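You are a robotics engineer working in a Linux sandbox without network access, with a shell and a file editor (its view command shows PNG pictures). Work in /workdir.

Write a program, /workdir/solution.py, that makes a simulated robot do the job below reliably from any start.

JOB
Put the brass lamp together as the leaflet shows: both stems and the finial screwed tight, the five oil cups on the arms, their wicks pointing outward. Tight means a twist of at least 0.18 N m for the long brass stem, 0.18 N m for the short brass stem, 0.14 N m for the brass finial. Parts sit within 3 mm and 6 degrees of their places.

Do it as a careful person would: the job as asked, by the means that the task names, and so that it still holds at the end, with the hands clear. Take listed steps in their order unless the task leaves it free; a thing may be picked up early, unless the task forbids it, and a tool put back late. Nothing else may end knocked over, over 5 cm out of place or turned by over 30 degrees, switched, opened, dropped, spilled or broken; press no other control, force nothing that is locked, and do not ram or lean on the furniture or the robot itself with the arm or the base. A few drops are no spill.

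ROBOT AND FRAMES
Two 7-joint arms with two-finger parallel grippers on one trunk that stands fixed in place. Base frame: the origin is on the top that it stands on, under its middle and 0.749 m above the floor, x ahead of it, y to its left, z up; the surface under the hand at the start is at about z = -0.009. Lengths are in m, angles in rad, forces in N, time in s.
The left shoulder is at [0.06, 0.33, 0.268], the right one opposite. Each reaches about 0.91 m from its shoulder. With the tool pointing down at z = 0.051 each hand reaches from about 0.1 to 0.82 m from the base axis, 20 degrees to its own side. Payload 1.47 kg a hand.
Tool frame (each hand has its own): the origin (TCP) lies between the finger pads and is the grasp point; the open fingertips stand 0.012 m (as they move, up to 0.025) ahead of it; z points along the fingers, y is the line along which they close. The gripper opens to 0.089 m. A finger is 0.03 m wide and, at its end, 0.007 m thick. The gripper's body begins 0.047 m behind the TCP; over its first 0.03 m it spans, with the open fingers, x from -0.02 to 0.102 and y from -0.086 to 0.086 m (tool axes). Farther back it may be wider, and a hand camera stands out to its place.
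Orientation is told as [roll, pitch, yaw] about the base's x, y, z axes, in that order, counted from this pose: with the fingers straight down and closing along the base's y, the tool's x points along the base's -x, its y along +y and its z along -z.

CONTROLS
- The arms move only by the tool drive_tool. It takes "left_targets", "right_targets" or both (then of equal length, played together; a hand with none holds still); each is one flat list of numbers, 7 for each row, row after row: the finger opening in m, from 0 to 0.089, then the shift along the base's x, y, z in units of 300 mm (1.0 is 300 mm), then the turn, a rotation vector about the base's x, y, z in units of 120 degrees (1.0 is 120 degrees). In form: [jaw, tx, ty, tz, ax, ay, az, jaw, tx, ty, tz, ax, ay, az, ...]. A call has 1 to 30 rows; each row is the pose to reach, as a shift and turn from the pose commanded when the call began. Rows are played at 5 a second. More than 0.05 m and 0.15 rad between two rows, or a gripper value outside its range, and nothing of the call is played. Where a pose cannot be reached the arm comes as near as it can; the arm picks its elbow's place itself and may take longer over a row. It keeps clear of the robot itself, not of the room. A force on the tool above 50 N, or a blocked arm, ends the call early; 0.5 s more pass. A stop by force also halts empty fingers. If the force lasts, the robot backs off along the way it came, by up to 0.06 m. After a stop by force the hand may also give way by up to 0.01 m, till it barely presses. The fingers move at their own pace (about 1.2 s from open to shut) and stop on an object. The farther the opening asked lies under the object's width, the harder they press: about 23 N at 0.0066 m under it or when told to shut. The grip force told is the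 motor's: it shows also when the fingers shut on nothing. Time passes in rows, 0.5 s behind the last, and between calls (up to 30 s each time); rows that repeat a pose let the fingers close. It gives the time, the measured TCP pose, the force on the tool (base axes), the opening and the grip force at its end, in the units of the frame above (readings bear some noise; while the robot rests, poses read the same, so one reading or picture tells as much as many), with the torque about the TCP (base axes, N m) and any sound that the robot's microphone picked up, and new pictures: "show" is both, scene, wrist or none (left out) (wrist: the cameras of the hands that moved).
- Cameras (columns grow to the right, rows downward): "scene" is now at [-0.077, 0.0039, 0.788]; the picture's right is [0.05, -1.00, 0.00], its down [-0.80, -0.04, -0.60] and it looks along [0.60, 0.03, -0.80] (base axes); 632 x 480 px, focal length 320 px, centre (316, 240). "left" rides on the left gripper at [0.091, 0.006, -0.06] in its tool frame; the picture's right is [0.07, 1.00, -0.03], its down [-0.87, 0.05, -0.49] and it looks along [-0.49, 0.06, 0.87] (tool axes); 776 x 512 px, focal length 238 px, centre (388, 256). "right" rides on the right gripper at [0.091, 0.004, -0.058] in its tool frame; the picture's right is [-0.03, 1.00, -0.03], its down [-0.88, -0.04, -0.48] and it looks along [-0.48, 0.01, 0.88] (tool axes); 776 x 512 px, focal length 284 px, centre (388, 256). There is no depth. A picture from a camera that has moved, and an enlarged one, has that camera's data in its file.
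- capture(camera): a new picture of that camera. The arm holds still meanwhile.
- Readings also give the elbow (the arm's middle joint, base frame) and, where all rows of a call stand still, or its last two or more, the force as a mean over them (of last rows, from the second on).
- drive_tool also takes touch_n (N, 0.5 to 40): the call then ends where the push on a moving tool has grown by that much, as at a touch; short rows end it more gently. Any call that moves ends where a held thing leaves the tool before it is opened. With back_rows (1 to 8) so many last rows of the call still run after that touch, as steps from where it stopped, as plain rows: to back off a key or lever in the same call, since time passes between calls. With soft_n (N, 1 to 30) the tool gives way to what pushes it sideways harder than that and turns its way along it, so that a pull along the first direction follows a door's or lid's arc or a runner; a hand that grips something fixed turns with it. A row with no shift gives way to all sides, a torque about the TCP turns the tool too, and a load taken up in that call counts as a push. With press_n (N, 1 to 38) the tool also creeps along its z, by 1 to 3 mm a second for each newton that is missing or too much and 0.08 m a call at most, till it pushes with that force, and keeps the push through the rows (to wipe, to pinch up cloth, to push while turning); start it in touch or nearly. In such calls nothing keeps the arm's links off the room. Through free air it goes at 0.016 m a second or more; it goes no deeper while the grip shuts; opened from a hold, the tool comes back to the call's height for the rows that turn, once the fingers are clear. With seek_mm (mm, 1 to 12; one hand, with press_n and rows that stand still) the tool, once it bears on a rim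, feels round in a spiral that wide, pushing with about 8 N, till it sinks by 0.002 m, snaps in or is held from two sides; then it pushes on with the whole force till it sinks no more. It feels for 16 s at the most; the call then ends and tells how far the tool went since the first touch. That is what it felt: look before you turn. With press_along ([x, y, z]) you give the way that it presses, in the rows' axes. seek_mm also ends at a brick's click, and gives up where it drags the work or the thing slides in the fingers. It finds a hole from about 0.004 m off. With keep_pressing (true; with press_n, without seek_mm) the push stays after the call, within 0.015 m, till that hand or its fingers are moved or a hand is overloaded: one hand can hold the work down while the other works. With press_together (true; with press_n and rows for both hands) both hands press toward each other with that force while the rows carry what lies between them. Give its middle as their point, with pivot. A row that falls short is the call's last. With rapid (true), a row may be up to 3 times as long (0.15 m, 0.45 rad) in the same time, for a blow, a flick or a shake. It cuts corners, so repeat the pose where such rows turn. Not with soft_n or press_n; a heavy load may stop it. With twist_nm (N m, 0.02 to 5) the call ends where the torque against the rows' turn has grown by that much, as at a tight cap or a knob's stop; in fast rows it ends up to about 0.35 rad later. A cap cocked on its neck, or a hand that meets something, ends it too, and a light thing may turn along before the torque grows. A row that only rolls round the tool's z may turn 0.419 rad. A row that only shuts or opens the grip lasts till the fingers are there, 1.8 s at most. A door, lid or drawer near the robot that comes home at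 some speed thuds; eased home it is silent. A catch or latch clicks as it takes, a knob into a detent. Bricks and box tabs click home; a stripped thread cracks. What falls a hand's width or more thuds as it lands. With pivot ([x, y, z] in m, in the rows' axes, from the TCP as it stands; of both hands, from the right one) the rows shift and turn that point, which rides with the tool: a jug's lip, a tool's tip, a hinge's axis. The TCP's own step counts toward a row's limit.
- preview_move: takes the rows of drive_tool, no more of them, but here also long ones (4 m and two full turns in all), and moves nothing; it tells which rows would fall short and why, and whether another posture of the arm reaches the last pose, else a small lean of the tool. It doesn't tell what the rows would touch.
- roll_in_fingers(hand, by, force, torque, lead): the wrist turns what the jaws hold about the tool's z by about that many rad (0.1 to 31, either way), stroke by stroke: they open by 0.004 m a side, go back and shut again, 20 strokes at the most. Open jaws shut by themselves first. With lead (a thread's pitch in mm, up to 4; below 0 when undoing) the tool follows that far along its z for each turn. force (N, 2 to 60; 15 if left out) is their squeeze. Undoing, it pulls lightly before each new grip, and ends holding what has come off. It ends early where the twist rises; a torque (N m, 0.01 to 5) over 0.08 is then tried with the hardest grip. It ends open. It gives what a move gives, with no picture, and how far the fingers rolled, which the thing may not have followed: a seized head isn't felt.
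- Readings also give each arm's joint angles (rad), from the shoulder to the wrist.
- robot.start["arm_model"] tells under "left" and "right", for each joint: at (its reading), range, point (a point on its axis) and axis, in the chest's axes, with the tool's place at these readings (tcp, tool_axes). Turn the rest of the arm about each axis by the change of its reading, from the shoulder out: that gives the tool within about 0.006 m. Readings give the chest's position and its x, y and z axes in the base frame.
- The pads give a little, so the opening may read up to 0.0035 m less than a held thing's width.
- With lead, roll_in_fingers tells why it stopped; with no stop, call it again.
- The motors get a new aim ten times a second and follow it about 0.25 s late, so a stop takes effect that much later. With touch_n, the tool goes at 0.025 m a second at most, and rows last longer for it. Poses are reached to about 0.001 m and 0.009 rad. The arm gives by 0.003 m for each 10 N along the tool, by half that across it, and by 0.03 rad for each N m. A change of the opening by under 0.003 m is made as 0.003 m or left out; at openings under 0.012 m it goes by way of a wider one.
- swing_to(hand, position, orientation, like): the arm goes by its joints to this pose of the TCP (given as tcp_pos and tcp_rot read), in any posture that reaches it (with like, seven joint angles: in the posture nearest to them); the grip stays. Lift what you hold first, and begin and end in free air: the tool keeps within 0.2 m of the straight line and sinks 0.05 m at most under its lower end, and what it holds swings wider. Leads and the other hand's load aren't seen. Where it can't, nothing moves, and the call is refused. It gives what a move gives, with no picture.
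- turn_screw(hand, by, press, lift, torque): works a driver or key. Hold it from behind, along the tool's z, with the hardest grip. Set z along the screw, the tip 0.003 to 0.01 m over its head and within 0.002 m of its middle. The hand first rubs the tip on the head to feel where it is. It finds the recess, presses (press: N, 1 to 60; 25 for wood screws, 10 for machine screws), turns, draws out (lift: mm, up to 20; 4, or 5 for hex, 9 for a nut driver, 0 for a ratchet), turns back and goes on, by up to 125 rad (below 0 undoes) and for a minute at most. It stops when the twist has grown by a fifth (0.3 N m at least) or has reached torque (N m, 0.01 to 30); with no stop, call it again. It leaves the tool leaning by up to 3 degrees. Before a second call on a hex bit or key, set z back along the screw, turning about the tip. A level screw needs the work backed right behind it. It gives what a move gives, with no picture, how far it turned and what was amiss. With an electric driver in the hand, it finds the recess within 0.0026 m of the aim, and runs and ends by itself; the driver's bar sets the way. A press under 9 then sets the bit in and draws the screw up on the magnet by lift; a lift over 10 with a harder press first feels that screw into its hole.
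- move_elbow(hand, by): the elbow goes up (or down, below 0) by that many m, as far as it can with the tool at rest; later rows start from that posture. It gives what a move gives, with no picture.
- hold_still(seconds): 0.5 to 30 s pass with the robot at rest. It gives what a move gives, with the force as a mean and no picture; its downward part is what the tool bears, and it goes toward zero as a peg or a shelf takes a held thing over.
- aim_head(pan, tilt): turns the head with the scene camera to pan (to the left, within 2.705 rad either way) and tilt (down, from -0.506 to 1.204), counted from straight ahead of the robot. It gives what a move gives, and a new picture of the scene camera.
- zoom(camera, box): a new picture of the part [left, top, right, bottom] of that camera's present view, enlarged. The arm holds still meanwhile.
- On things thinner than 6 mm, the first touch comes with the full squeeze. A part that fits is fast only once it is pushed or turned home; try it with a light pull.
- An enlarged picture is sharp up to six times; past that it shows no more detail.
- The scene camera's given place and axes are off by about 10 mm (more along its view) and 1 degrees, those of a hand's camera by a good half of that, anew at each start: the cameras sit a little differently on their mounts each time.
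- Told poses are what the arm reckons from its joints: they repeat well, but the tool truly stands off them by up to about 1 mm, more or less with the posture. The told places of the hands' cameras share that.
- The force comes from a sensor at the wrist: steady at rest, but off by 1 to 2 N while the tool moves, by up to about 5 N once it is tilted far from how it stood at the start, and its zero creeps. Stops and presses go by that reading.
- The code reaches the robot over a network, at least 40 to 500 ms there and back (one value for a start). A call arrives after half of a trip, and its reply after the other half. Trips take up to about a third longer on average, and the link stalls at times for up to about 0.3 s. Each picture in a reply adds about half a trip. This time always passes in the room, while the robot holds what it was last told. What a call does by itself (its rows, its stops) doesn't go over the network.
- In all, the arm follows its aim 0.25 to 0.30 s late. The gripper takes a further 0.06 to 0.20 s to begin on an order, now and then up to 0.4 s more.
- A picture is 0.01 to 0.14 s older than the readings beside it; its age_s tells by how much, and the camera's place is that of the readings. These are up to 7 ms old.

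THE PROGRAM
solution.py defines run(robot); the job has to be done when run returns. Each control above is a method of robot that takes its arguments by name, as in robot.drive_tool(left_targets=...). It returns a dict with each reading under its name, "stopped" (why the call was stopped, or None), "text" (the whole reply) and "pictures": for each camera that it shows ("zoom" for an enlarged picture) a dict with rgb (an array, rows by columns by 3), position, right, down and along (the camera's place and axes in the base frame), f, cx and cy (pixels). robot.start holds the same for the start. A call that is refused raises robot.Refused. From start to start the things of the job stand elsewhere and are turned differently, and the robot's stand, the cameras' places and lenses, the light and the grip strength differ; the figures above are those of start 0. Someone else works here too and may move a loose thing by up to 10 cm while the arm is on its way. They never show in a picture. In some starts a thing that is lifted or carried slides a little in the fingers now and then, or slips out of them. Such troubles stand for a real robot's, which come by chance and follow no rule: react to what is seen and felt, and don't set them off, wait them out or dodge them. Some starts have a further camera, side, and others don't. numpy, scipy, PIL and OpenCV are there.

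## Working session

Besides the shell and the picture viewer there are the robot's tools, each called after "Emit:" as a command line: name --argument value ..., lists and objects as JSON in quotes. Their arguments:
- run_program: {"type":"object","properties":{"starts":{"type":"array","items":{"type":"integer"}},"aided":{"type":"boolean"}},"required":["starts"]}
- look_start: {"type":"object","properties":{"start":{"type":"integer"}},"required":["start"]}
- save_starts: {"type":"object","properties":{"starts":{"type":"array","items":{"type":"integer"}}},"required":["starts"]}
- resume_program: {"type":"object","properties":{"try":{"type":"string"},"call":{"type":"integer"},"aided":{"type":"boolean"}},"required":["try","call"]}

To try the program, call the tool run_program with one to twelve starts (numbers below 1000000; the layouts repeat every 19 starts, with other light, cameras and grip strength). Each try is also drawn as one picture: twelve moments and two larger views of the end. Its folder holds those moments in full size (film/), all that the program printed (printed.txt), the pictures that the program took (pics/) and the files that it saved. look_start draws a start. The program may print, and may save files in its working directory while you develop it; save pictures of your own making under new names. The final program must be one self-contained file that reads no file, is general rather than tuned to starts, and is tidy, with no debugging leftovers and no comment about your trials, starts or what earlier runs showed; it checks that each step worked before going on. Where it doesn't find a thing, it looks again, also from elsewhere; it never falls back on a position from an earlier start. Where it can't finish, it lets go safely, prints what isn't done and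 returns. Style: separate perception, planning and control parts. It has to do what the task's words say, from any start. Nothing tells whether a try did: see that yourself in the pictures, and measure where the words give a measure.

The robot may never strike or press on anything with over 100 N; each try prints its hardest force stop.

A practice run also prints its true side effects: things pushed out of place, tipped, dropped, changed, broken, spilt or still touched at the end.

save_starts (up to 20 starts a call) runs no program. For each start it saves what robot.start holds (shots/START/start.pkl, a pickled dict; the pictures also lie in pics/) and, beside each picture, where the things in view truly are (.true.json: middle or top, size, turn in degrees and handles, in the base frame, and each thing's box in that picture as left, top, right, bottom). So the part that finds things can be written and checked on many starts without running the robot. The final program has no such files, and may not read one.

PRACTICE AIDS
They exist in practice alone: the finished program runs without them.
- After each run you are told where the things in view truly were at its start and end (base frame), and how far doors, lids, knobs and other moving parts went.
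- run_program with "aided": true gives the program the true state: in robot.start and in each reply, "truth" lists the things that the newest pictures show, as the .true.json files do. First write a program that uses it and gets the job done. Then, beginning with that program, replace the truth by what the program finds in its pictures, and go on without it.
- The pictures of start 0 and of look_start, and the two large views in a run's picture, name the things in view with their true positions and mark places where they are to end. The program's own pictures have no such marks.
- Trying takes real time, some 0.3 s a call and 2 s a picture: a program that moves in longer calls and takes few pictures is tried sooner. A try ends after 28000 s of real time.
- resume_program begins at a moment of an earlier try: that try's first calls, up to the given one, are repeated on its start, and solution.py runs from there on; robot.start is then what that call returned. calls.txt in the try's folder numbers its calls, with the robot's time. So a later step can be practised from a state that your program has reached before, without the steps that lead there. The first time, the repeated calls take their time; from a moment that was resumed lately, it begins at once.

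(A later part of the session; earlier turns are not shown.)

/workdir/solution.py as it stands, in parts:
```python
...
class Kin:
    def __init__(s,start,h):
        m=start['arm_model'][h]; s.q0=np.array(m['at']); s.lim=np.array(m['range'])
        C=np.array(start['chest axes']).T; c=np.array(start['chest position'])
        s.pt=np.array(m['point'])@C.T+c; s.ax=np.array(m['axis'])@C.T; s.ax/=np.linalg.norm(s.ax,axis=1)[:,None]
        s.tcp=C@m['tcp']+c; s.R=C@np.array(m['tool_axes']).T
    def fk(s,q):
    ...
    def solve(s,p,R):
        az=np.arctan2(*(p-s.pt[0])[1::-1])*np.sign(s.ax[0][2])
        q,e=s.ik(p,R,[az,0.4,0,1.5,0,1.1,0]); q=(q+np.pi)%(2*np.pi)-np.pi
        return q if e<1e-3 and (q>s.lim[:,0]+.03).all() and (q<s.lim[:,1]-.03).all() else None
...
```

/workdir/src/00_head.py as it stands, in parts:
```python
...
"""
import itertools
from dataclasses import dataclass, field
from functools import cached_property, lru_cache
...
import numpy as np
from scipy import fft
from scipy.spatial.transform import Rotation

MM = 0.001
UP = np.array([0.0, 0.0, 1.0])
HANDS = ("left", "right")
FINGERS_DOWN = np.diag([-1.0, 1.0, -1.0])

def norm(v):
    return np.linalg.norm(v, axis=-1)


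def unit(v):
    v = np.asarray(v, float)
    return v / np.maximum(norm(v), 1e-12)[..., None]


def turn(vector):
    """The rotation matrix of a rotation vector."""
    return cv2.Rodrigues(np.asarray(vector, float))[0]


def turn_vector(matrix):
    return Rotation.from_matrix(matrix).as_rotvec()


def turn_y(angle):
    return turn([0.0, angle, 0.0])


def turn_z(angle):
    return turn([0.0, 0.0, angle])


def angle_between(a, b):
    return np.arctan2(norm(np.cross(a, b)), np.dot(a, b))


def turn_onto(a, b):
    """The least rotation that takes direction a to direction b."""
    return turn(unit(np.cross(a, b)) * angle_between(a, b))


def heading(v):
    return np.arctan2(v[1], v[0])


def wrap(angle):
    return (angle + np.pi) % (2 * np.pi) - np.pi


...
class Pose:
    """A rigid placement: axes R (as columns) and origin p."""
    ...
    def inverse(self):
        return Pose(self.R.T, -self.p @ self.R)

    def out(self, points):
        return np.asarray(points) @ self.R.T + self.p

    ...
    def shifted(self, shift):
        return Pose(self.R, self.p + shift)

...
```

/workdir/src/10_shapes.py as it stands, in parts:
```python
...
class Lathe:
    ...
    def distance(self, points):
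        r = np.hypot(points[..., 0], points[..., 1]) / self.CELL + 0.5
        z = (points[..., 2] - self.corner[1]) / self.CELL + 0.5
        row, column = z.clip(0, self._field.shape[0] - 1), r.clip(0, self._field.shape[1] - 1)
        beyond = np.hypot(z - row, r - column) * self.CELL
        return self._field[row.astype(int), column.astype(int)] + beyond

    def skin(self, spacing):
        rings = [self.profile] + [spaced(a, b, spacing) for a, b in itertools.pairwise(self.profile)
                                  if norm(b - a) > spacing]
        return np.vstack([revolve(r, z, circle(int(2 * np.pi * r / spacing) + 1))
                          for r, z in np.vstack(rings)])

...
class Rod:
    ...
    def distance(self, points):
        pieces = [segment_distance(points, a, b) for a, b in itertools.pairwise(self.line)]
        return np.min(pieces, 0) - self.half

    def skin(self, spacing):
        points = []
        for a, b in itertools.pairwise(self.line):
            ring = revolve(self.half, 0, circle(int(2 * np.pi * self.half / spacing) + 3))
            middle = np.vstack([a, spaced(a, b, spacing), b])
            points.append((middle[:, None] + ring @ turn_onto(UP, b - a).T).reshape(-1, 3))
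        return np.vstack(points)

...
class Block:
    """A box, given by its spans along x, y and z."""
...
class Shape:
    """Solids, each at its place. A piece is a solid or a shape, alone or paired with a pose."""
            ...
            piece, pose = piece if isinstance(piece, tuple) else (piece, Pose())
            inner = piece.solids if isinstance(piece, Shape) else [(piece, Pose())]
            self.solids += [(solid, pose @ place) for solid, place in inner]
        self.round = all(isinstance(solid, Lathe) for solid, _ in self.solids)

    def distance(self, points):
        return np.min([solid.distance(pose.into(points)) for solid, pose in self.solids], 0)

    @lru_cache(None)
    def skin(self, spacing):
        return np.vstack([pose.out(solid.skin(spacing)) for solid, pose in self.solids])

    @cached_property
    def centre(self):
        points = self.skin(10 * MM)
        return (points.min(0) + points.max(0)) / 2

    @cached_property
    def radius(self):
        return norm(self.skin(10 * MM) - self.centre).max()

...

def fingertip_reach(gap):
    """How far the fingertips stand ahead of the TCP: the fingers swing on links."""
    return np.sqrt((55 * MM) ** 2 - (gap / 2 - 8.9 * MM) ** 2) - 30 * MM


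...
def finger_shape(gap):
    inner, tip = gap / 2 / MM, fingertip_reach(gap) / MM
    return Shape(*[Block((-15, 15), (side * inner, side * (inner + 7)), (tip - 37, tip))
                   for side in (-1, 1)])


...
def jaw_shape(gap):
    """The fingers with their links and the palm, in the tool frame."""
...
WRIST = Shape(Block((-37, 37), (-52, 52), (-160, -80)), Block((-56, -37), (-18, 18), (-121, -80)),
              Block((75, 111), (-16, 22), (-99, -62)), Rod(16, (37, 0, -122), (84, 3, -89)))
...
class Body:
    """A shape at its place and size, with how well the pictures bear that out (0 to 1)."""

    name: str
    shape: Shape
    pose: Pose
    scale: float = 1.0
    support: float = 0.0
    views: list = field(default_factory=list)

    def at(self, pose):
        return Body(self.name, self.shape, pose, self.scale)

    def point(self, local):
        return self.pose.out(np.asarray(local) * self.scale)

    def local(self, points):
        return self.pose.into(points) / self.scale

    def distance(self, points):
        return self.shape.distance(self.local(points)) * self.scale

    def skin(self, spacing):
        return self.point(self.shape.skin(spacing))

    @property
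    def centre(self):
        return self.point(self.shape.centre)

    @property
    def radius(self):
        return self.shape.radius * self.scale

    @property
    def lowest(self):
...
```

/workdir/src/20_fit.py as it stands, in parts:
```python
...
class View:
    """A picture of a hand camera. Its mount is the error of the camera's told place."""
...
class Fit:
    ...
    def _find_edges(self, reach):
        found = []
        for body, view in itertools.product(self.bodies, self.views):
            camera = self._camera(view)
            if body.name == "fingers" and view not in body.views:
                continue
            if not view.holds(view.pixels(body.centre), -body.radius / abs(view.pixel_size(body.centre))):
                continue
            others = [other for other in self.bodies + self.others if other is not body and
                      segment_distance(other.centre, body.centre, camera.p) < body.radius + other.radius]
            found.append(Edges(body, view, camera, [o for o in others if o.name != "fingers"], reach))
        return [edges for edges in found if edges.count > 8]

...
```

View /workdir/tmp/v.png

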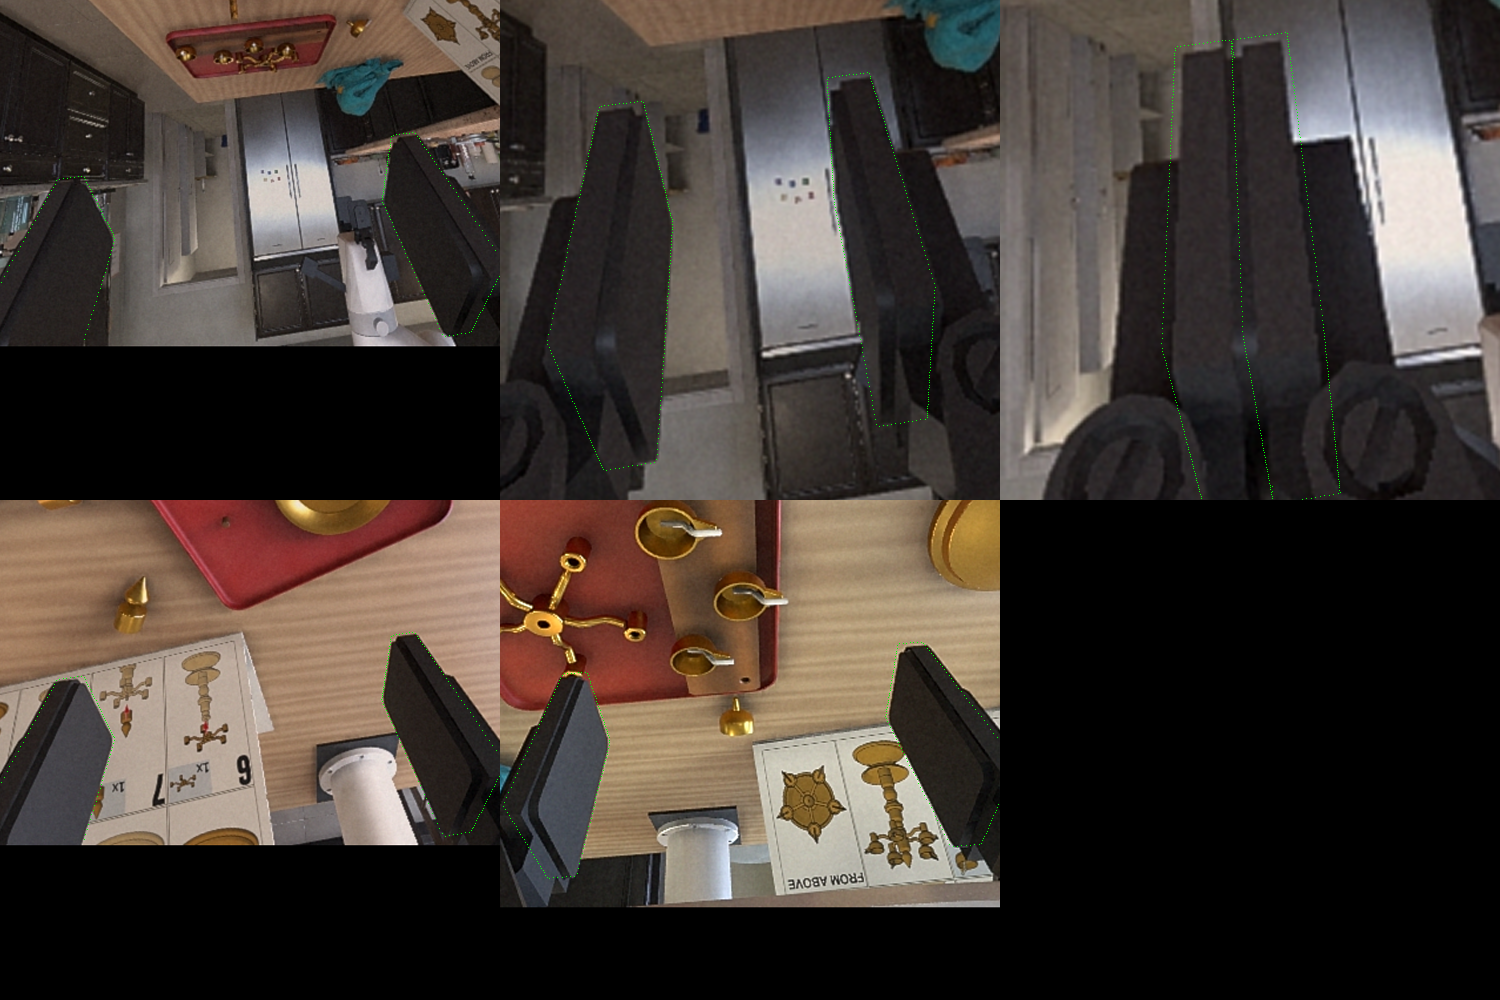

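```bash
cd /workdir && python - <<'E'
s=open('src/20_fit.py').read()
s=s.replace('''            if body.name == "fingers" and view not in body.views:
                continue
''','').replace('[o for o in others if o.name != "fingers"]','others')
open('src/20_fit.py','w').write(s)
s=open('src/10_shapes.py').read()
s=s.replace("    views: list = field(default_factory=list)\n","")
s=s.replace('''@lru_cache(None)
def hand_shape(gap):
    return Shape(jaw_shape(gap), WRIST)
''','''@lru_cache(None)
def hand_skin(gap, spacing):
    return np.vstack([finger_shape(gap).skin(spacing), jaw_shape(gap).skin(2 * spacing),
                      WRIST.skin(3 * spacing)])
''')
open('src/10_shapes.py','w').write(s)
s=open('src/00_head.py').read()
s=s.replace("Rotation.from_matrix(matrix).as_rotvec()","cv2.Rodrigues(matrix)[0].ravel()").replace("from scipy import fft\nfrom scipy.spatial.transform import Rotation\n","")
s=s.replace('''    @property
    def z(self):''','''    def backed(self, distance):
        return self.shifted(-distance * self.z)

    @property
    def z(self):''')
s=s.replace('''def norm(v):''','''class Setback(Exception):
    """A step did not come off and may be tried anew."""


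def norm(v):''')
s=s.replace('''def heading(v):''','''def turn_between(a, b):
    """The rotation vector that takes the axes of pose a to those of pose b."""
    return turn_vector(b.R @ a.R.T)


def level(v):
    return v * np.array([1.0, 1.0, 0.0])


def heading(v):''')
open('src/00_head.py','w').write(s)
E
cat > src/40_plan.py <<'E'
# ======================================================================================
# Planning
# ======================================================================================


class Arm:
    """The kinematics of one arm."""

    LEAST_ELBOW_BEND = 0.62
    THICKNESS = np.array([70] * 4 + [75] + [60] * 5 + [70, 60, 50]) * MM

    def __init__(self, start, name):
        model = start["arm_model"][name]
        chest = Pose(np.transpose(start["chest axes"]), start["chest position"])
        self.zero, self.limits = np.array(model["at"]), np.array(model["range"]) + [0.04, -0.04]
        self.limits[3, 0] = self.LEAST_ELBOW_BEND
        self.points, self.axes = chest.out(model["point"]), unit(model["axis"] @ chest.R.T)
        self.tool = chest @ Pose(np.transpose(model["tool_axes"]), model["tcp"])
        self.crosses = np.array([np.cross(np.eye(3), axis) for axis in self.axes])
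        self.shoulder = self.points[0]

    def forward(self, joints):
        """The tool's pose, and a point on each joint's axis and that axis."""
        angles = (joints - self.zero)[:, None, None]
        turns = np.eye(3) + np.sin(angles) * self.crosses + (1 - np.cos(angles)) * self.crosses @ self.crosses
        R, shift, points, axes = np.eye(3), np.zeros(3), np.empty((7, 3)), np.empty((7, 3))
        for i in range(7):
            points[i], axes[i] = R @ self.points[i] + shift, R @ self.axes[i]
            R = R @ turns[i]
            shift = points[i] - R @ self.points[i]
        return Pose(R, shift) @ self.tool, points, axes

    def track(self, pose, joints, ease=0.0):
        """The joint angles that the least motion to the pose ends in, or None if out of reach.
        With ease, the upper arm and the forearm untwist on the way."""
        for _ in range(25):
            tool, points, axes = self.forward(joints)
            error = np.concatenate([pose.p - tool.p, 0.3 * turn_between(tool, pose)])
            if norm(error) < 0.5 * MM:
                within = (joints > self.limits[:, 0]) & (joints < self.limits[:, 1])
                return joints if within.all() else None
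            jacobian = np.vstack([np.cross(axes, tool.p - points).T, 0.3 * axes.T])
            wish = -ease * joints * [0, 0, 1, 0, 0.3, 0, 0]
            step = wish + jacobian.T @ np.linalg.solve(jacobian @ jacobian.T + 1e-4 * np.eye(6),
                                                       error - jacobian @ wish)
            joints = joints + step * min(1, 0.3 / np.abs(step).max())
        return None

    def posture(self, pose):
        """Joint angles with the elbow up that reach the pose, or None."""
        bearing = heading(pose.p - 0.2 * pose.z - self.shoulder)
        yaw = heading(turn_onto(pose.z, -UP) @ pose.R[:, 0])
        joints = np.array([bearing * self.axes[0, 2], 0.4, 0, 1.5, 0, 1.1, 0])
        tool, _, axes = self.forward(joints)
        joints[6] = wrap(yaw - heading(tool.R[:, 0])) * axes[6, 2]
        return self.track(pose, joints, ease=0.2)

    def strain(self, joints):
        """Grows from 0 as joints near their limits."""
        spare = np.abs(joints[:, None] - self.limits).min(1)
        return float((np.maximum(1 - spare / [0.6, 0.6, 0.6, 0.3, 0.6, 0.5, 1.0], 0) ** 2).sum())

    def spine(self, joints):
        """The middles of balls, with the radii THICKNESS, that cover the links."""
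        tool, points, _ = self.forward(joints)
        return np.vstack([np.linspace(points[1], points[2], 4), points[3],
                          np.linspace(points[2], points[4], 7)[1:], tool.out([(0, 0, -0.25), (0, 0, -0.19)])])


def hand_points(gap, spacing):
    return hand_skin(round(float(gap), 3), spacing)


def arm_room(world, hand, postures):
    """The least distance of the arm's links from the things, and of the arm from the other one."""
    def balls(arm, joints):
        tool = arm.forward(joints)[0]
        return np.vstack([arm.spine(joints), tool.out([(0, 0, -0.1), (0, 0, -0.02), (0.09, 0, -0.08)])])

    radii = np.r_[Arm.THICKNESS, 80 * MM, 60 * MM, 30 * MM]
    own = np.array([balls(hand.arm, joints) for joints in postures])
    other = balls(hand.other.arm, hand.other.joints)
    apart = norm(own[:, :, None] - other) - radii[:, None] - radii
    return min(apart.min() - 15 * MM, world.room(own[:, :len(Arm.THICKNESS)], Arm.THICKNESS))


def straight(start, goal, stride=45 * MM, sweep=0.14):
    """Poses along a straight line, at most a stride and a sweep apart, the start left out."""
    shift, spin = goal.p - start.p, turn_between(start, goal)
    count = int(max(norm(shift) / stride, norm(spin) / sweep)) + 1
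    return [Pose(turn(spin * share) @ start.R, start.p + shift * share)
            for share in np.arange(1, count + 1) / count]


def postures_along(arm, joints, poses):
    postures = []
    for pose in poses:
        joints = arm.track(pose, joints)
        if joints is None:
            return None
        postures.append(joints)
    return postures


def detours(start, goal, home):
    """Ways from start to goal, shortest first: the points between which the tool also turns."""
    ways = []
    for height, pull, by_home in itertools.product((0, 0.1, 0.16, 0.22, 0.28, 0.34, 0.4),
                                                   (0, 0.08), (False, True)):
        ends = [end + pull * unit(level(home - end)) for end in (start, goal)]
        points = [ends[0], level(home) + UP * min(start[2], goal[2]), ends[1]] if by_home else ends
        ways.append(np.maximum(points, [-np.inf, -np.inf, height]))
    ways = {way.tobytes(): way for way in ways}.values()
    return sorted(ways, key=lambda way: norm(np.diff([start, *way, goal], axis=0)).sum())


def plan_route(world, hand, goal, onward=()):
    """Poses that lead the hand and its load to the goal, clear of all that is known, and leave
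    the arm able to go on through the onward poses. None if there is no such way."""
    last = hand.arm.posture(goal)
    if last is None:
        return None
    start, points = hand.pose, hand_points(max(hand.gap, hand.jaw), 6 * MM)
    if hand.load:
        points = np.vstack([points, hand.load.skin(6 * MM)])
    start_room, goal_room = (world.room(pose.out(points)) for pose in (start, goal))
    if goal_room < 0:
        return None
    least_arm_room = min(5 * MM, arm_room(world, hand, [hand.joints]) - 5 * MM)
    axes = [hand.arm.forward(joints)[0] for joints in np.linspace(hand.joints, last, 9)]
    sweep = sum(norm(turn_between(a, b)) for a, b in itertools.pairwise(axes))
    for way in detours(start.p, goal.p, hand.home.p):
        marks = np.r_[0, np.cumsum(norm(np.diff(way, axis=0)) + 1e-9)]
        shares = np.linspace(0, 1, int(max(marks[-1] / (42 * MM), sweep / 0.125)) + 2)
        corners = [Pose(hand.arm.forward(hand.joints + share * (last - hand.joints))[0].R,
                        [np.interp(share * marks[-1], marks, column) for column in way.T]) for share in shares]
        corners[0].R, corners[-1].R = start.R, goal.R
        legs = [(a, b) for a, b in itertools.pairwise([start, *corners, goal])
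                if norm(b.p - a.p) + norm(turn_between(a, b)) > 1e-6]
        poses = [pose for leg in legs for pose in straight(*leg)] or [goal]
        checks = [pose for leg in legs for pose in straight(*leg, 15 * MM)]
        if all(world.room(pose.out(points)) > min(20 * MM, start_room - 2 * MM + 0.1 * norm(pose.p - start.p),
                                                  goal_room - 2 * MM + 0.1 * norm(pose.p - goal.p))
               for pose in checks):
            postures = postures_along(hand.arm, hand.joints, [*poses, *onward])
            if postures and arm_room(world, hand, postures) > least_arm_room:
                return poses
    return None


def tool_axes(yaw, lean=0.0):
    """Fingers down and the camera toward the yaw; with a lean, the fingers swing toward it too."""
    return turn_z(yaw + np.pi) @ turn_y(lean) @ FINGERS_DOWN


def aim(hand, eye, target, yaw):
    """The tool pose that has the camera at the eye, looking at the target."""
    R = tool_axes(yaw, angle_between(hand.camera.z, UP))
    R = turn_onto(R @ hand.camera.z, np.subtract(target, eye)) @ R
    return Pose(R, eye - R @ hand.camera.p)


def survey_poses(hand, lift=0.0):
    """Poses that show the hand's half of the table from above, with the camera turned and leaning
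    in many ways so that its mount can be told from the pictures."""
    stations = [((0.60, 0.36, 0.34), (0.46, 0.33), 0.0), ((0.56, 0.43, 0.26), (0.58, 0.33), 1.3),
                ((0.65, 0.23, 0.25), (0.65, 0.20), 0.0), ((0.62, 0.06, 0.27), (0.54, 0.12), -0.9),
                ((0.48, 0.07, 0.29), (0.48, 0.06), -1.6), ((0.46, 0.27, 0.28), (0.42, 0.33), -1.2)]
    mirror = np.array([1, hand.side, 1])
    return [aim(hand, eye * mirror + lift * UP, (*target, 0) * mirror, yaw * hand.side)
            for eye, target, yaw in stations]
E
cat > src/50_control.py <<'E'
# ======================================================================================
# Control
# ======================================================================================


class Link:
    """The robot and its newest readings."""

    def __init__(self, robot):
        self.robot, self.readings = robot, dict(robot.start)

    def call(self, control, **arguments):
        try:
            reply = getattr(self.robot, control)(**arguments)
        except self.robot.Refused as refusal:
            raise Setback(f"{control} was refused: {refusal}") from refusal
        self.readings.update(reply)
        return reply


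class Hand:
    """One arm with its gripper and its camera. The load is a body in the tool frame."""

    WIDEST = 0.088

    def __init__(self, link, name, mounts):
        self.link, self.name, self.mounts = link, name, mounts
        self.arm = Arm(link.readings, name)
        self.side = np.sign(self.arm.shoulder[1])
        self.home = Pose(tool_axes(0), (0.46, 0.36 * self.side, 0.32))
        self.jaw, self.load, self.other = min(self.gap, self.WIDEST), None, None
        picture = link.readings["pictures"].get(name) or link.call("capture", camera=name)["pictures"][name]
        self.wide = View(picture, name, mounts, [])
        self.told_camera = self.pose.inverse() @ self.wide.told

    def _reading(self, key):
        return np.array(self.link.readings[f"{self.name}_{key}"], float)

    @property
    def pose(self):
        roll, pitch, yaw = self._reading("tcp_rot")
        return Pose(turn_z(yaw) @ turn_y(pitch) @ turn([roll, 0, 0]) @ FINGERS_DOWN, self._reading("tcp_pos"))

    @property
    def joints(self):
        return self._reading("joint angles")

    @property
    def force(self):
        return self._reading("force")

    @property
    def torque(self):
        return self._reading("wrist_torque")

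    @property
    def gap(self):
        return float(self._reading("finger_gap"))

    @property
    def camera(self):
        """The camera's pose in the tool frame."""
        return self.told_camera @ self.mounts[self.name]

    def follow(self, poses, **options):
        """Drives through the poses, one a row. Tells why the robot stopped short, or None."""
        for first in range(0, len(poses), 30):
            start, rows = self.pose, []
            for pose in poses[first:first + 30]:
                rows += [self.jaw, *(pose.p - start.p) / 0.3, *turn_between(start, pose) / np.radians(120)]
            reply = self.link.call("drive_tool", **{f"{self.name}_targets": list(map(float, rows))}, **options)
            if reply["stopped"]:
                return reply["stopped"]
        return None

    def move(self, goal, stride=45 * MM, **options):
        return self.follow(straight(self.pose, goal, stride), **options)

    def look(self, target=None, radius=None):
        """A new view: the whole picture, or the ball of that radius round the target, enlarged."""
        if target is None:
            picture = self.link.call("capture", camera=self.name)["pictures"][self.name]
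        else:
            ball = target + radius * unit(list(itertools.product((-1, 0, 1), repeat=3)))
            pixels = self.wide.pixels(ball, self.pose @ self.camera)
            box = np.r_[pixels.min(0).clip(0, self.wide.size - 41), pixels.max(0).clip(40, self.wide.size - 1)]
            picture = self.link.call("zoom", camera=self.name, box=box.round().tolist())["pictures"]["zoom"]
        blockers = [Body("hand", jaw_shape(round(hand.gap, 3)), hand.pose) for hand in (self, self.other)]
        return View(picture, self.name, self.mounts, [*blockers, Body("hand", WRIST, self.other.pose)])
E
cat > src/30_world.py <<'E'


class World:
    """What is known of the table: its height, the things on it and the size of the parts."""

    FAR = 60 * MM

    def __init__(self):
        self.table, self.scale = 0.0, 0.97
        self.fixtures, self.loose, self.lamp = [Body("unseen", UNSEEN, Pose())], [], []

    @property
    def bodies(self):
        return self.fixtures + self.loose + self.lamp

    def room(self, points, radii=0.0, ignore=()):
        """The least distance of balls round the points from the table and the things, up to FAR."""
        radii = np.broadcast_to(radii, points.shape[:-1]).ravel()
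        points = points.reshape(-1, 3)
        room = min(self.FAR, (points[:, 2] - radii).min() - self.table)
        low, high = points.min(0), points.max(0)
        for body in self.bodies:
            centre, reach = body.centre, body.radius + max(room, 0) + radii.max()
            if body not in ignore and norm(centre.clip(low, high) - centre) < reach:
                near = norm(points - centre) < reach
                room = (body.distance(points[near]) - radii[near]).min(initial=room)
        return room
E
python - <<'E'
s=open('/workdir/src/10_shapes.py').read()
s=s.replace('''}


def fingertip_reach''','''}
UNSEEN = Shape(Block((0, 800), (-700, 700), (0, 100)), Block((0, 330), (-250, 350), (0, 265)))


def fingertip_reach''')
open('/workdir/src/10_shapes.py','w').write(s)
E
cat > build.sh <<'E'
#!/bin/bash
# usage: build.sh [extra files]
cd /workdir; python - "$@" <<'P'
import glob,sys
open('solution.py','w').write('\n\n\n'.join(open(f).read().strip('\n') for f in sorted(glob.glob('src/*.py'))+sys.argv[1:])+'\n')
P
python -c "compile(open('solution.py').read(),'s','exec')"; wc -l solution.py
E
chmod +x build.sh
cat > exp/s1.py <<'E'
import pickle,time
np.set_printoptions(precision=2,suppress=True,linewidth=200)
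def run(robot):
    link=Link(robot); mounts={h:Pose() for h in HANDS}
    L,R=hands=[Hand(link,h,mounts) for h in HANDS]; L.other,R.other=R,L
    world=World(); shots=[]
    for h in (R,L):
        h.move(Pose(h.pose.R,np.maximum(h.pose.p,[-9,-9,.32])))
    for h in (R,L):
        route=plan_route(world,h,h.home)
        h.follow(route)
    for h in (R,L):
        for g in survey_poses(h)+[h.home]:
            t=time.process_time(); route=plan_route(world,h,g); t=time.process_time()-t
            if route is None: print('no route',h.name,g.p); continue
            st=h.follow(route)
            if VERBOSE:
                e=(h.pose.p-g.p)*1e3; a=turn_between(g,h.pose)*57.3; h.follow([g])
                print(len(route),round(t,2),st,e,a,(h.pose.p-g.p)*1e3,turn_between(g,h.pose)*57.3,h.joints)
            if g is not h.home:
                r=link.call('capture',camera=h.name)
                shots.append(dict(h=h.name,cam=r['pictures'][h.name],pose=(h.pose.p,h.pose.R),other=(h.other.pose.p,h.other.pose.R),gap=h.gap,truth=r.get('truth')))
        if VERBOSE:
            r=link.call('move_elbow',hand=h.name,by=0.1); print(h.joints,h.pose.p,r['time'],r['text'][:100])
    pickle.dump(shots,open('data.pkl','wb'))
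VERBOSE=1
E
./build.sh exp/s1.py
```

```text
952 solution.py
```

Emit:
run_program --starts '[0]' --aided true

```text
start 0: the program ran to its end; ended at 78 s after 46 calls; force stops 0; side effects: none; picture: runs/014_start0/film.png
truly, at the start (base frame, m): brass lamp foot middle [0.546, 0.081, 0.026], turned -154.0 degrees; brass drip dish middle [0.568, -0.218, 0.004], turned 85.0 degrees; brass collar middle [0.693, -0.181, 0.001], turned -13.0 degrees; brass arm wheel middle [0.599, 0.385, 0.003], turned 79.0 degrees; brass oil cup middle [0.675, 0.24, 0.013], turned -97.0 degrees; brass oil cup middle [0.627, 0.28, 0.013], turned -93.0 degrees; brass oil cup middle [0.572, 0.253, 0.013], turned -97.0 degrees; brass oil cup middle [0.524, 0.293, 0.013], turned -97.0 degrees; brass oil cup middle [0.4, 0.264, -0.002], turned 86.0 degrees; long brass stem middle [0.472, -0.063, 0.006], turned -19.0 degrees; short brass stem middle [0.532, -0.121, 0.007], turned -167.0 degrees; brass finial middle [0.69, -0.064, 0.007], turned -17.0 degrees; red cup tray middle [0.583, 0.343, 0.0], turned 83.0 degrees; brass lamp leaflet middle [0.254, 0.036, 0.123], turned 89.0 degrees; red stem tray middle [0.608, -0.189, -0.002], turned 108.0 degrees; teal t-shirt middle [0.279, 0.585, 0.023], its own corners (two of the hem, then the upper outer ends) [[0.268, 0.664, -0.008], [0.283, 0.593, -0.008], [0.185, 0.528, -0.008], [0.351, 0.646, -0.008]], the middle of its top edge [0.264, 0.5, -0.004], 20% lying open
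truly, at the end (base frame, m): brass lamp foot middle [0.546, 0.081, 0.026], turned -154.0 degrees; brass drip dish middle [0.568, -0.218, 0.004], turned 85.0 degrees; brass collar middle [0.693, -0.181, 0.001], turned -13.0 degrees; brass arm wheel middle [0.599, 0.385, 0.003], turned 79.0 degrees; brass oil cup middle [0.675, 0.24, 0.013], turned -97.0 degrees; brass oil cup middle [0.627, 0.28, 0.013], turned -93.0 degrees; brass oil cup middle [0.572, 0.253, 0.013], turned -97.0 degrees; brass oil cup middle [0.524, 0.293, 0.013], turned -97.0 degrees; brass oil cup middle [0.4, 0.264, -0.002], turned 86.0 degrees; long brass stem middle [0.472, -0.063, 0.006], turned -19.0 degrees; short brass stem middle [0.532, -0.121, 0.007], turned -167.0 degrees; brass finial middle [0.69, -0.064, 0.007], turned -17.0 degrees; red cup tray middle [0.583, 0.343, 0.0], turned 83.0 degrees; red stem tray middle [0.608, -0.189, -0.002], turned 108.0 degrees; teal t-shirt middle [0.279, 0.585, 0.023], its own corners (two of the hem, then the upper outer ends) [[0.268, 0.664, -0.008], [0.283, 0.593, -0.008], [0.185, 0.528, -0.008], [0.351, 0.646, -0.008]], the middle of its top edge [0.264, 0.5, -0.004], 20% lying open
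2 0.01 None [ 0.19 -0.44  0.05] [0.21 0.18 0.  ] [-0.31  0.86 -0.25] [0.21 0.06 0.  ] [-0.04 -0.15 -0.04  2.11  0.11  1.09 -0.1 ]
11 0.01 None [ 0.1  -0.3   0.24] [-0.26  0.28 -0.04] [-0.1  -0.5  -0.06] [-0.28 -0.19  0.03] [-0.08  0.    0.08  2.23 -0.18  0.71  1.48]
11 0.02 None [0.48 0.64 0.02] [ 0.11  0.34 -0.09] [ 0.08  0.34 -0.08] [-0.29 -0.26 -0.22] [ 0.    0.13  0.21  2.34 -0.07  0.16  0.29]
8 0.01 None [-0.09 -0.99  0.47] [0.17 0.42 0.16] [-0.29  0.91 -0.13] [0.11 0.17 0.07] [-0.02  0.23  0.4   1.89  0.09  0.96 -0.56]
7 0.01 None [-0.13 -0.64 -0.42] [ 0.11 -0.59 -0.29] [ 0.07 -0.54  0.18] [0.04 0.06 0.14] [-0.19 -0.03  0.45  2.26  0.69  0.92 -1.77]
6 0.01 None [-0.75  0.41 -0.33] [-0.13  0.37 -0.22] [0.75 0.01 0.57] [-0.07 -0.07 -0.09] [-0.44 -0.33  0.27  2.46  0.4   1.06 -1.57]
10 0.02 None [-0.2 -0.2 -0.4] [ 0.23 -0.29  0.32] [ 0.1  0.2 -0.2] [-0.29  0.11 -0.09] [-0.67 -0.31  0.51  2.05  0.15  1.37 -0.21]
[-0.67 -0.31  0.51  2.05  0.15  1.37 -0.21] [ 0.46 -0.36  0.32] 44.8 time: 44.8
left_tcp_pos: [0.46, 0.3598, 0.3194]
left_tcp_rot: [-0.003, 0.003, -3.136]
left_force: [0
2 0.01 None [-0.07 -0.18  0.72] [-0.09  0.38 -0.03] [-0.37  0.42 -0.08] [-0.04 -0.19 -0.54] [-0.57 -0.17  0.44  2.12  0.14  1.06 -0.22]
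11 0.01 None [ 0.21 -0.64 -0.2 ] [0.1  0.13 0.25] [0.41 0.96 0.1 ] [0.1  0.13 0.03] [-0.59 -0.01  0.59  2.23 -0.2   0.78  1.44]
11 0.01 None [-0.33 -0.57 -0.28] [-0.35  0.34 -0.22] [-0.43  0.53 -0.28] [ 0.07 -0.1  -0.23] [-0.53  0.17  0.67  2.32 -0.59  0.2   0.67]
9 0.01 None [0.25 0.18 0.91] [-0.19 -0.39  0.28] [ 0.25 -0.42 -0.49] [ 0.26  0.25 -0.05] [-0.59  0.4   1.04  1.89 -0.29  0.93 -0.36]
8 0.01 None [ 0.3  -0.25  0.25] [0.02 0.01 0.01] [-0.9   0.35 -0.45] [ 0.03  0.16 -0.02] [-1.28  0.59  1.65  2.31 -0.14  0.66 -1.2 ]
10 0.01 None [ 0.03 -0.25  0.02] [-0.19 -0.41 -0.06] [0.43 0.85 0.22] [-0.13  0.26 -0.11] [-2.09  0.71  2.04  2.45 -0.46  0.99 -0.94]
16 0.02 None [-0.2 -0.7  0.8] [0.11 0.11 0.09] [-0.1  0.2 -0.7] [ 0.11  0.23 -0.02] [-1.21 -0.49  0.91  2.03  0.38  1.44 -0.42]
[-0.93 -0.37  0.72  2.04  0.24  1.39 -0.29] [0.46 0.36 0.32] 77.4 time: 77.4
left_tcp_pos: [0.4601, 0.3601, 0.3193]
left_tcp_rot: [-0.002, -0.004, -3.142]
left_force:
```

```bash
cd /workdir && cat > exp/s2.py <<'E'
import pickle,time
from scipy.spatial.transform import Rotation
np.set_printoptions(precision=2,suppress=True,linewidth=200)
def run(robot):
    link=Link(robot); mounts={h:Pose() for h in HANDS}
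    L,R=hands=[Hand(link,h,mounts) for h in HANDS]; L.other,R.other=R,L
    world=World(); h=R
    g=Pose(tool_axes(0.5),(.56,0,.2))
    h.follow(plan_route(world,h,g))
    def show(tag): print(tag,link.readings['time'],(h.pose.p-g.p)*1e3,turn_between(g,h.pose)*57.3,((h.joints-q0)*1e3).round().astype(int),h.force)
    q0=h.joints; print(q0); show('route')
    link.call('swing_to',hand=h.name,position=g.p.tolist(),orientation=Rotation.from_matrix(g.R@FINGERS_DOWN).as_euler('xyz').tolist(),like=h.arm.posture(g).tolist())
    q0=h.joints; print(q0,h.arm.posture(g)); show('swing')
    def rel(d,n=1,hold=0,**k): link.call('drive_tool',right_targets=[float(x) for i in list(range(1,n+1))+[n]*hold for x in [h.jaw,*np.array(d)*i/n/300,0,0,0]],**k)
    for i in range(3): rel([0,0,0]); show('zero')
    for i in range(2): link.call('hold_still',seconds=1); show('hold')
    for i in range(10): rel([0,.2,0]); show('y+%.1f'%(.2*i+.2))
    for i in range(10): rel([0,-.2,0]); show('y+%.1f'%(1.8-.2*i))
    for i in range(10): rel([0,0,-2]); show('z')
    for i in range(3): rel([0,0,20],4,3); show('up'); rel([0,0,-20],4,3); show('down')
E
./build.sh exp/s2.py
```

```text
946 solution.py
```

Emit:
resume_program --try "014_start0" --call 4 --aided true

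```text
start 0: the program ran to its end; ended at 75 s after 45 calls; force stops 0; side effects: none; picture: runs/015_start0/film.png
truly, at the start (base frame, m): brass lamp foot middle [0.546, 0.081, 0.026], turned -154.0 degrees; brass drip dish middle [0.568, -0.218, 0.004], turned 85.0 degrees; brass collar middle [0.693, -0.181, 0.001], turned -13.0 degrees; brass arm wheel middle [0.599, 0.385, 0.003], turned 79.0 degrees; brass oil cup middle [0.675, 0.24, 0.013], turned -97.0 degrees; brass oil cup middle [0.627, 0.28, 0.013], turned -93.0 degrees; brass oil cup middle [0.572, 0.253, 0.013], turned -97.0 degrees; brass oil cup middle [0.524, 0.293, 0.013], turned -97.0 degrees; brass oil cup middle [0.4, 0.264, -0.002], turned 86.0 degrees; long brass stem middle [0.472, -0.063, 0.006], turned -19.0 degrees; short brass stem middle [0.532, -0.121, 0.007], turned -167.0 degrees; brass finial middle [0.69, -0.064, 0.007], turned -17.0 degrees; red cup tray middle [0.583, 0.343, 0.0], turned 83.0 degrees; brass lamp leaflet middle [0.254, 0.036, 0.123], turned 89.0 degrees; red stem tray middle [0.608, -0.189, -0.002], turned 108.0 degrees; teal t-shirt middle [0.279, 0.585, 0.023], its own corners (two of the hem, then the upper outer ends) [[0.268, 0.664, -0.008], [0.283, 0.593, -0.008], [0.185, 0.528, -0.008], [0.351, 0.646, -0.008]], the middle of its top edge [0.264, 0.5, -0.004], 20% lying open
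truly, at the end (base frame, m): brass lamp foot middle [0.546, 0.081, 0.026], turned -154.0 degrees; brass drip dish middle [0.568, -0.218, 0.004], turned 85.0 degrees; brass collar middle [0.693, -0.181, 0.001], turned -13.0 degrees; brass arm wheel middle [0.599, 0.385, 0.003], turned 79.0 degrees; brass oil cup middle [0.675, 0.24, 0.013], turned -97.0 degrees; brass oil cup middle [0.627, 0.28, 0.013], turned -93.0 degrees; brass oil cup middle [0.572, 0.253, 0.013], turned -97.0 degrees; brass oil cup middle [0.524, 0.293, 0.013], turned -97.0 degrees; brass oil cup middle [0.4, 0.264, -0.002], turned 86.0 degrees; long brass stem middle [0.472, -0.063, 0.006], turned -19.0 degrees; short brass stem middle [0.532, -0.121, 0.007], turned -167.0 degrees; brass finial middle [0.69, -0.064, 0.007], turned -17.0 degrees; red stem tray middle [0.608, -0.189, -0.002], turned 108.0 degrees; brass lamp leaflet middle [0.254, 0.036, 0.123], turned 89.0 degrees; red cup tray middle [0.583, 0.343, 0.0], turned 83.0 degrees; teal t-shirt middle [0.279, 0.585, 0.023], its own corners (two of the hem, then the upper outer ends) [[0.268, 0.664, -0.008], [0.283, 0.593, -0.008], [0.185, 0.528, -0.008], [0.351, 0.646, -0.008]], the middle of its top edge [0.264, 0.5, -0.004], 20% lying open
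.  0.1]
y+1.8 37.7 [ 0.4  1.2 -0.4] [ 0.2   0.24 -0.02] [-1  5  3 -9 -2  4  2] [-0.1 -0.1  0. ]
y+2.0 38.9 [ 0.2  2.4 -0.5] [ 0.2   0.24 -0.02] [  0   7   3 -10  -2   4   4] [ 0.  -0.1  0. ]
y+1.8 40.0 [ 0.3  2.2 -0.4] [ 0.2   0.24 -0.02] [  0   7   3 -10  -2   4   4] [0.1 0.  0. ]
y+1.6 41.1 [ 0.3  2.2 -0.4] [ 0.2   0.24 -0.02] [  0   7   3 -10  -2   4   4] [ 0.  -0.1  0.1]
y+1.4 42.2 [ 0.5  1.2 -0.3] [ 0.2   0.24 -0.02] [-1  5  3 -7 -2  4  2] [ 0.  -0.1  0. ]
y+1.2 43.3 [ 0.4  1.3 -0.4] [ 0.2   0.24 -0.02] [-1  5  3 -7 -2  4  2] [0.  0.  0.1]
y+1.0 44.4 [ 0.4  1.3 -0.4] [ 0.2   0.24 -0.02] [-1  5  3 -7 -2  4  2] [-0.1  0.   0.1]
y+0.8 45.5 [ 0.4  1.3 -0.4] [ 0.2   0.24 -0.02] [-1  5  3 -7 -2  4  2] [0. 0. 0.]
y+0.6 46.6 [ 0.4  1.3 -0.4] [ 0.2   0.24 -0.02] [-1  5  3 -7 -2  4  2] [-0.1  0.   0. ]
y+0.4 47.7 [ 0.5  0.1 -0.5] [ 0.2   0.24 -0.02] [-3  3  3 -5 -2  2  0] [-0.1  0.1  0. ]
y+0.2 48.8 [ 0.5  0.2 -0.5] [ 0.2   0.24 -0.02] [-1  3  3 -5 -2  2  0] [-0.1  0.  -0.1]
y+0.0 49.9 [ 0.5  0.2 -0.5] [ 0.2   0.24 -0.02] [-1  3  3 -5 -2  2  0] [-0.2  0.  -0.1]
z 51.0 [ 0.4  0.4 -1.5] [ 0.2   0.24 -0.02] [-1  3  3 -3 -2 -1  0] [-0.3  0.  -0.1]
z 52.1 [ 0.3  0.2 -3.8] [ 0.2   0.24 -0.02] [-1  5  3  2 -2 -7  0] [ 0.   0.  -0.1]
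z 53.1 [ 0.3  0.2 -5.7] [ 0.2   0.24 -0.02] [ -3   7   3   5  -2 -12   0] [-0.1  0.   0. ]
z 54.2 [ 0.4  0.2 -7.9] [ 0.2   0.24 -0.02] [ -3   8   3   9  -2 -17   0] [-0.1 -0.1 -0.1]
z 55.3 [ 0.6  0.1 -9.9] [ 0.2   0.24 -0.02] [ -3   8   3  12  -2 -22   0] [0.1 0.  0. ]
z 56.5 [  0.1   0.1 -12.3] [ 0.14  0.34 -0.02] [ -3  10   3  18  -2 -28   0] [0. 0. 0.]
z 57.6 [  0.3   0.1 -14.2] [ 0.14  0.34 -0.02] [ -3  12   3  21  -2 -33   0] [0.  0.1 0.2]
z 58.7 [  0.2   0.4 -16.2] [ 0.2   0.24 -0.02] [ -3  14   3  25  -2 -38   0] [0.  0.2 0.1]
z 59.9 [  0.2   0.3 -18.3] [ 0.2   0.24 -0.02] [ -3  15   3  28  -2 -43   0] [0.  0.1 0. ]
z 61.0 [  0.2   0.  -20.1] [ 0.2   0.24 -0.02] [ -3  17   3  32  -2 -49   0] [-0.1  0.   0.2]
up 63.4 [0.3 0.1 0.1] [ 0.2   0.24 -0.02] [-3  2  5 -3 -2  2  0] [ 0.   0.1 -0.1]
down 65.7 [  0.1  -0.1 -20.1] [ 0.2   0.24 -0.02] [ -5  15   5  35  -4 -49   2] [-0.2  0.   0. ]
up 68.0 [0.2 0.1 0. ] [ 0.2   0.24 -0.02] [-6  2  7 -3 -4  2  2] [-0.3  0.  -0.2]
down 70.3 [  0.3   0.1 -20.2] [ 0.2   0.24 -0.02] [ -6  17   9  32  -4 -49   2] [0.  0.2 0. ]
up 72.7 [ 0.2 -0.2 -0.2] [ 0.2   0.24 -0.02] [-8  0 10 -2 -4  0  2] [-0.2  0.   0. ]
down 75.0 [ -0.1  -0.3 -19.7] [ 0.2   0.24 -0.02] [ -8  15  10  33  -5 -49   2] [0.  0.1 0.1]
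```

```bash
cd /workdir && head -32 $(ls -d runs/* | tail -1)/printed.txt
```

```text
[ 0.34  0.48  0.31  1.5  -0.15  1.19  0.17]
route 18.9 [ 0.   1.  -0.1] [ 0.2   0.24 -0.02] [0 0 0 0 0 0 0] [0.4 0.3 0.1]
[ 0.56  0.46  0.02  1.51 -0.01  1.18  0.09] [ 0.58  0.46 -0.    1.51  0.    1.17  0.08]
swing 20.4 [-0.5  0.1  0.1] [ 0.2   0.24 -0.02] [0 0 0 0 0 0 0] [ 0.   0.  -0.1]
zero 21.5 [-0.6  0.1 -0.3] [ 0.2   0.24 -0.02] [-1  0  3  0  0  0  0] [ 0.1  0.1 -0.2]
zero 22.6 [-0.6  0.2 -0.2] [ 0.2   0.24 -0.02] [-1  0  3  0  0  0  0] [ 0.1  0.2 -0.2]
zero 23.8 [-0.6  0.2 -0.2] [ 0.2   0.24 -0.02] [-1  0  3  0  0  0  0] [0.1 0.2 0. ]
hold 25.6 [-0.6  0.2 -0.2] [ 0.2   0.24 -0.02] [-1  0  3  0  0  0  0] [ 0.   0.2 -0.2]
hold 27.5 [-0.6  0.2 -0.2] [ 0.2   0.24 -0.02] [-1  0  3  0  0  0  0] [0.1 0.1 0. ]
y+0.2 28.6 [-0.6  0.2 -0.2] [ 0.2   0.24 -0.02] [-1  0  3  0  0  0  0] [ 0.1  0.1 -0.1]
y+0.4 29.8 [-0.6  0.2 -0.2] [ 0.2   0.24 -0.02] [-1  0  3  0  0  0  0] [ 0.   0.1 -0.1]
y+0.6 30.9 [-0.6  0.2 -0.2] [ 0.2   0.24 -0.02] [-1  0  3  0  0  0  0] [ 0.2  0.1 -0.1]
y+0.8 32.2 [-0.6  0.2 -0.2] [ 0.2   0.24 -0.02] [-1  0  3  0  0  0  0] [ 0.   0.1 -0.2]
y+1.0 33.3 [ 0.3  1.3 -0.6] [ 0.2   0.24 -0.02] [-1  5  3 -9 -2  4  2] [-0.1  0.1  0. ]
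y+1.2 34.5 [ 0.4  1.2 -0.3] [ 0.2   0.24 -0.02] [-1  5  3 -9 -2  4  2] [-0.1  0.1  0. ]
y+1.4 35.6 [ 0.4  1.2 -0.4] [ 0.2   0.24 -0.02] [-1  5  3 -9 -2  4  2] [-0.1  0.   0.1]
y+1.6 36.6 [ 0.4  1.2 -0.4] [ 0.2   0.24 -0.02] [-1  5  3 -9 -2  4  2] [0.  0.  0.1]
y+1.8 37.7 [ 0.4  1.2 -0.4] [ 0.2   0.24 -0.02] [-1  5  3 -9 -2  4  2] [-0.1 -0.1  0. ]
y+2.0 38.9 [ 0.2  2.4 -0.5] [ 0.2   0.24 -0.02] [  0   7   3 -10  -2   4   4] [ 0.  -0.1  0. ]
y+1.8 40.0 [ 0.3  2.2 -0.4] [ 0.2   0.24 -0.02] [  0   7   3 -10  -2   4   4] [0.1 0.  0. ]
y+1.6 41.1 [ 0.3  2.2 -0.4] [ 0.2   0.24 -0.02] [  0   7   3 -10  -2   4   4] [ 0.  -0.1  0.1]
y+1.4 42.2 [ 0.5  1.2 -0.3] [ 0.2   0.24 -0.02] [-1  5  3 -7 -2  4  2] [ 0.  -0.1  0. ]
y+1.2 43.3 [ 0.4  1.3 -0.4] [ 0.2   0.24 -0.02] [-1  5  3 -7 -2  4  2] [0.  0.  0.1]
y+1.0 44.4 [ 0.4  1.3 -0.4] [ 0.2   0.24 -0.02] [-1  5  3 -7 -2  4  2] [-0.1  0.   0.1]
y+0.8 45.5 [ 0.4  1.3 -0.4] [ 0.2   0.24 -0.02] [-1  5  3 -7 -2  4  2] [0. 0. 0.]
y+0.6 46.6 [ 0.4  1.3 -0.4] [ 0.2   0.24 -0.02] [-1  5  3 -7 -2  4  2] [-0.1  0.   0. ]
y+0.4 47.7 [ 0.5  0.1 -0.5] [ 0.2   0.24 -0.02] [-3  3  3 -5 -2  2  0] [-0.1  0.1  0. ]
y+0.2 48.8 [ 0.5  0.2 -0.5] [ 0.2   0.24 -0.02] [-1  3  3 -5 -2  2  0] [-0.1  0.  -0.1]
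y+0.0 49.9 [ 0.5  0.2 -0.5] [ 0.2   0.24 -0.02] [-1  3  3 -5 -2  2  0] [-0.2  0.  -0.1]
z 51.0 [ 0.4  0.4 -1.5] [ 0.2   0.24 -0.02] [-1  3  3 -3 -2 -1  0] [-0.3  0.  -0.1]
z 52.1 [ 0.3  0.2 -3.8] [ 0.2   0.24 -0.02] [-1  5  3  2 -2 -7  0] [ 0.   0.  -0.1]
z 53.1 [ 0.3  0.2 -5.7] [ 0.2   0.24 -0.02] [ -3   7   3   5  -2 -12   0] [-0.1  0.   0. ]
```

```bash
cd /workdir && python - <<'E'
s=open('src/50_control.py').read()
s=s.replace('''        """Drives through the poses, one a row. Tells why the robot stopped short, or None."""''','''        """Drives through the poses, one a row. Tells why the robot stopped short, or None.
        The arm's aim goes in steps of a millimetre, so whole steps are asked of it."""''')
s=s.replace('''                rows += [self.jaw, *(pose.p - start.p) / 0.3, *turn_between(start, pose) / np.radians(120)]
''','''                shift, spin = (pose.p - start.p).round(3), turn_between(start, pose)
                rows += [self.jaw, *shift / 0.3, *spin * (norm(spin) > 0.008) / np.radians(120)]
''')
s=s.replace('''    def look(self''','''    def untwist(self, world):
        """The elbow wanders as the tool is driven about; in free air, this brings it back up."""
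        posture = self.arm.posture(self.pose)
        if posture is None or np.abs(posture - self.joints).max() < 0.3:
            return
        postures, points = np.linspace(self.joints, posture, 7), moving_points(self)
        room = min(world.room(self.arm.forward(joints)[0].out(points)) for joints in postures)
        if room > 15 * MM and arm_room(world, self, postures) > 5 * MM:
            with contextlib.suppress(Setback):
                self.link.call("swing_to", hand=self.name, position=self.pose.p.tolist(),
                               orientation=self._reading("tcp_rot").tolist(), like=posture.tolist())

    def travel(self, world, goal, onward=()):
        """Goes to the goal through free air. False, and no move, if there is no way."""
        self.untwist(world)
        route = plan_route(world, self, goal, onward)
        if route is None:
            return False
        stopped = self.follow(route)
        if stopped or norm(self.pose.p - goal.p) > 10 * MM:
            raise Setback(f"the {self.name} hand did not get there: {stopped}")
        return True

    def look(self''')
open('src/50_control.py','w').write(s)
s=open('src/40_plan.py').read()
s=s.replace('''    start, points = hand.pose, hand_points(max(hand.gap, hand.jaw), 6 * MM)
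    if hand.load:
        points = np.vstack([points, hand.load.skin(6 * MM)])
''','''    start, points = hand.pose, moving_points(hand)
''')
s=s.replace('''def arm_room''','''def moving_points(hand):
    """Points on a hand and its load, in the tool frame."""
    points = hand_points(max(hand.gap, hand.jaw), 6 * MM)
    return np.vstack([points, hand.load.skin(6 * MM)]) if hand.load else points


def arm_room''')
open('src/40_plan.py','w').write(s)
s=open('src/00_head.py').read()
s=s.replace("import itertools\nfrom dataclasses import dataclass, field","import contextlib\nimport itertools\nfrom dataclasses import dataclass")
open('src/00_head.py','w').write(s)
E
cat > exp/s1.py <<'E'
import pickle,time
np.set_printoptions(precision=2,suppress=True,linewidth=200)
def run(robot):
    link=Link(robot); mounts={h:Pose() for h in HANDS}
    L,R=hands=[Hand(link,h,mounts) for h in HANDS]; L.other,R.other=R,L
    world=World(); shots=[]
    for h in (R,L):
        h.move(Pose(h.pose.R,np.maximum(h.pose.p,[-9,-9,.32])))
    for h in (R,L):
        if not h.travel(world,h.home): print('no way home',h.name)
    for h in (R,L):
        for g in survey_poses(h)+[h.home]:
            if not h.travel(world,g): print('no route',h.name,g.p); continue
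            if g is not h.home:
                r=link.call('capture',camera=h.name)
                shots.append(dict(h=h.name,cam=r['pictures'][h.name],pose=(h.pose.p,h.pose.R),other=(h.other.pose.p,h.other.pose.R),gap=h.gap,truth=r.get('truth'),err=h.pose.p-g.p,q=h.joints))
    pickle.dump(shots,open('data.pkl','wb'))
E
./build.sh exp/s1.py
```

```text
973 solution.py
```

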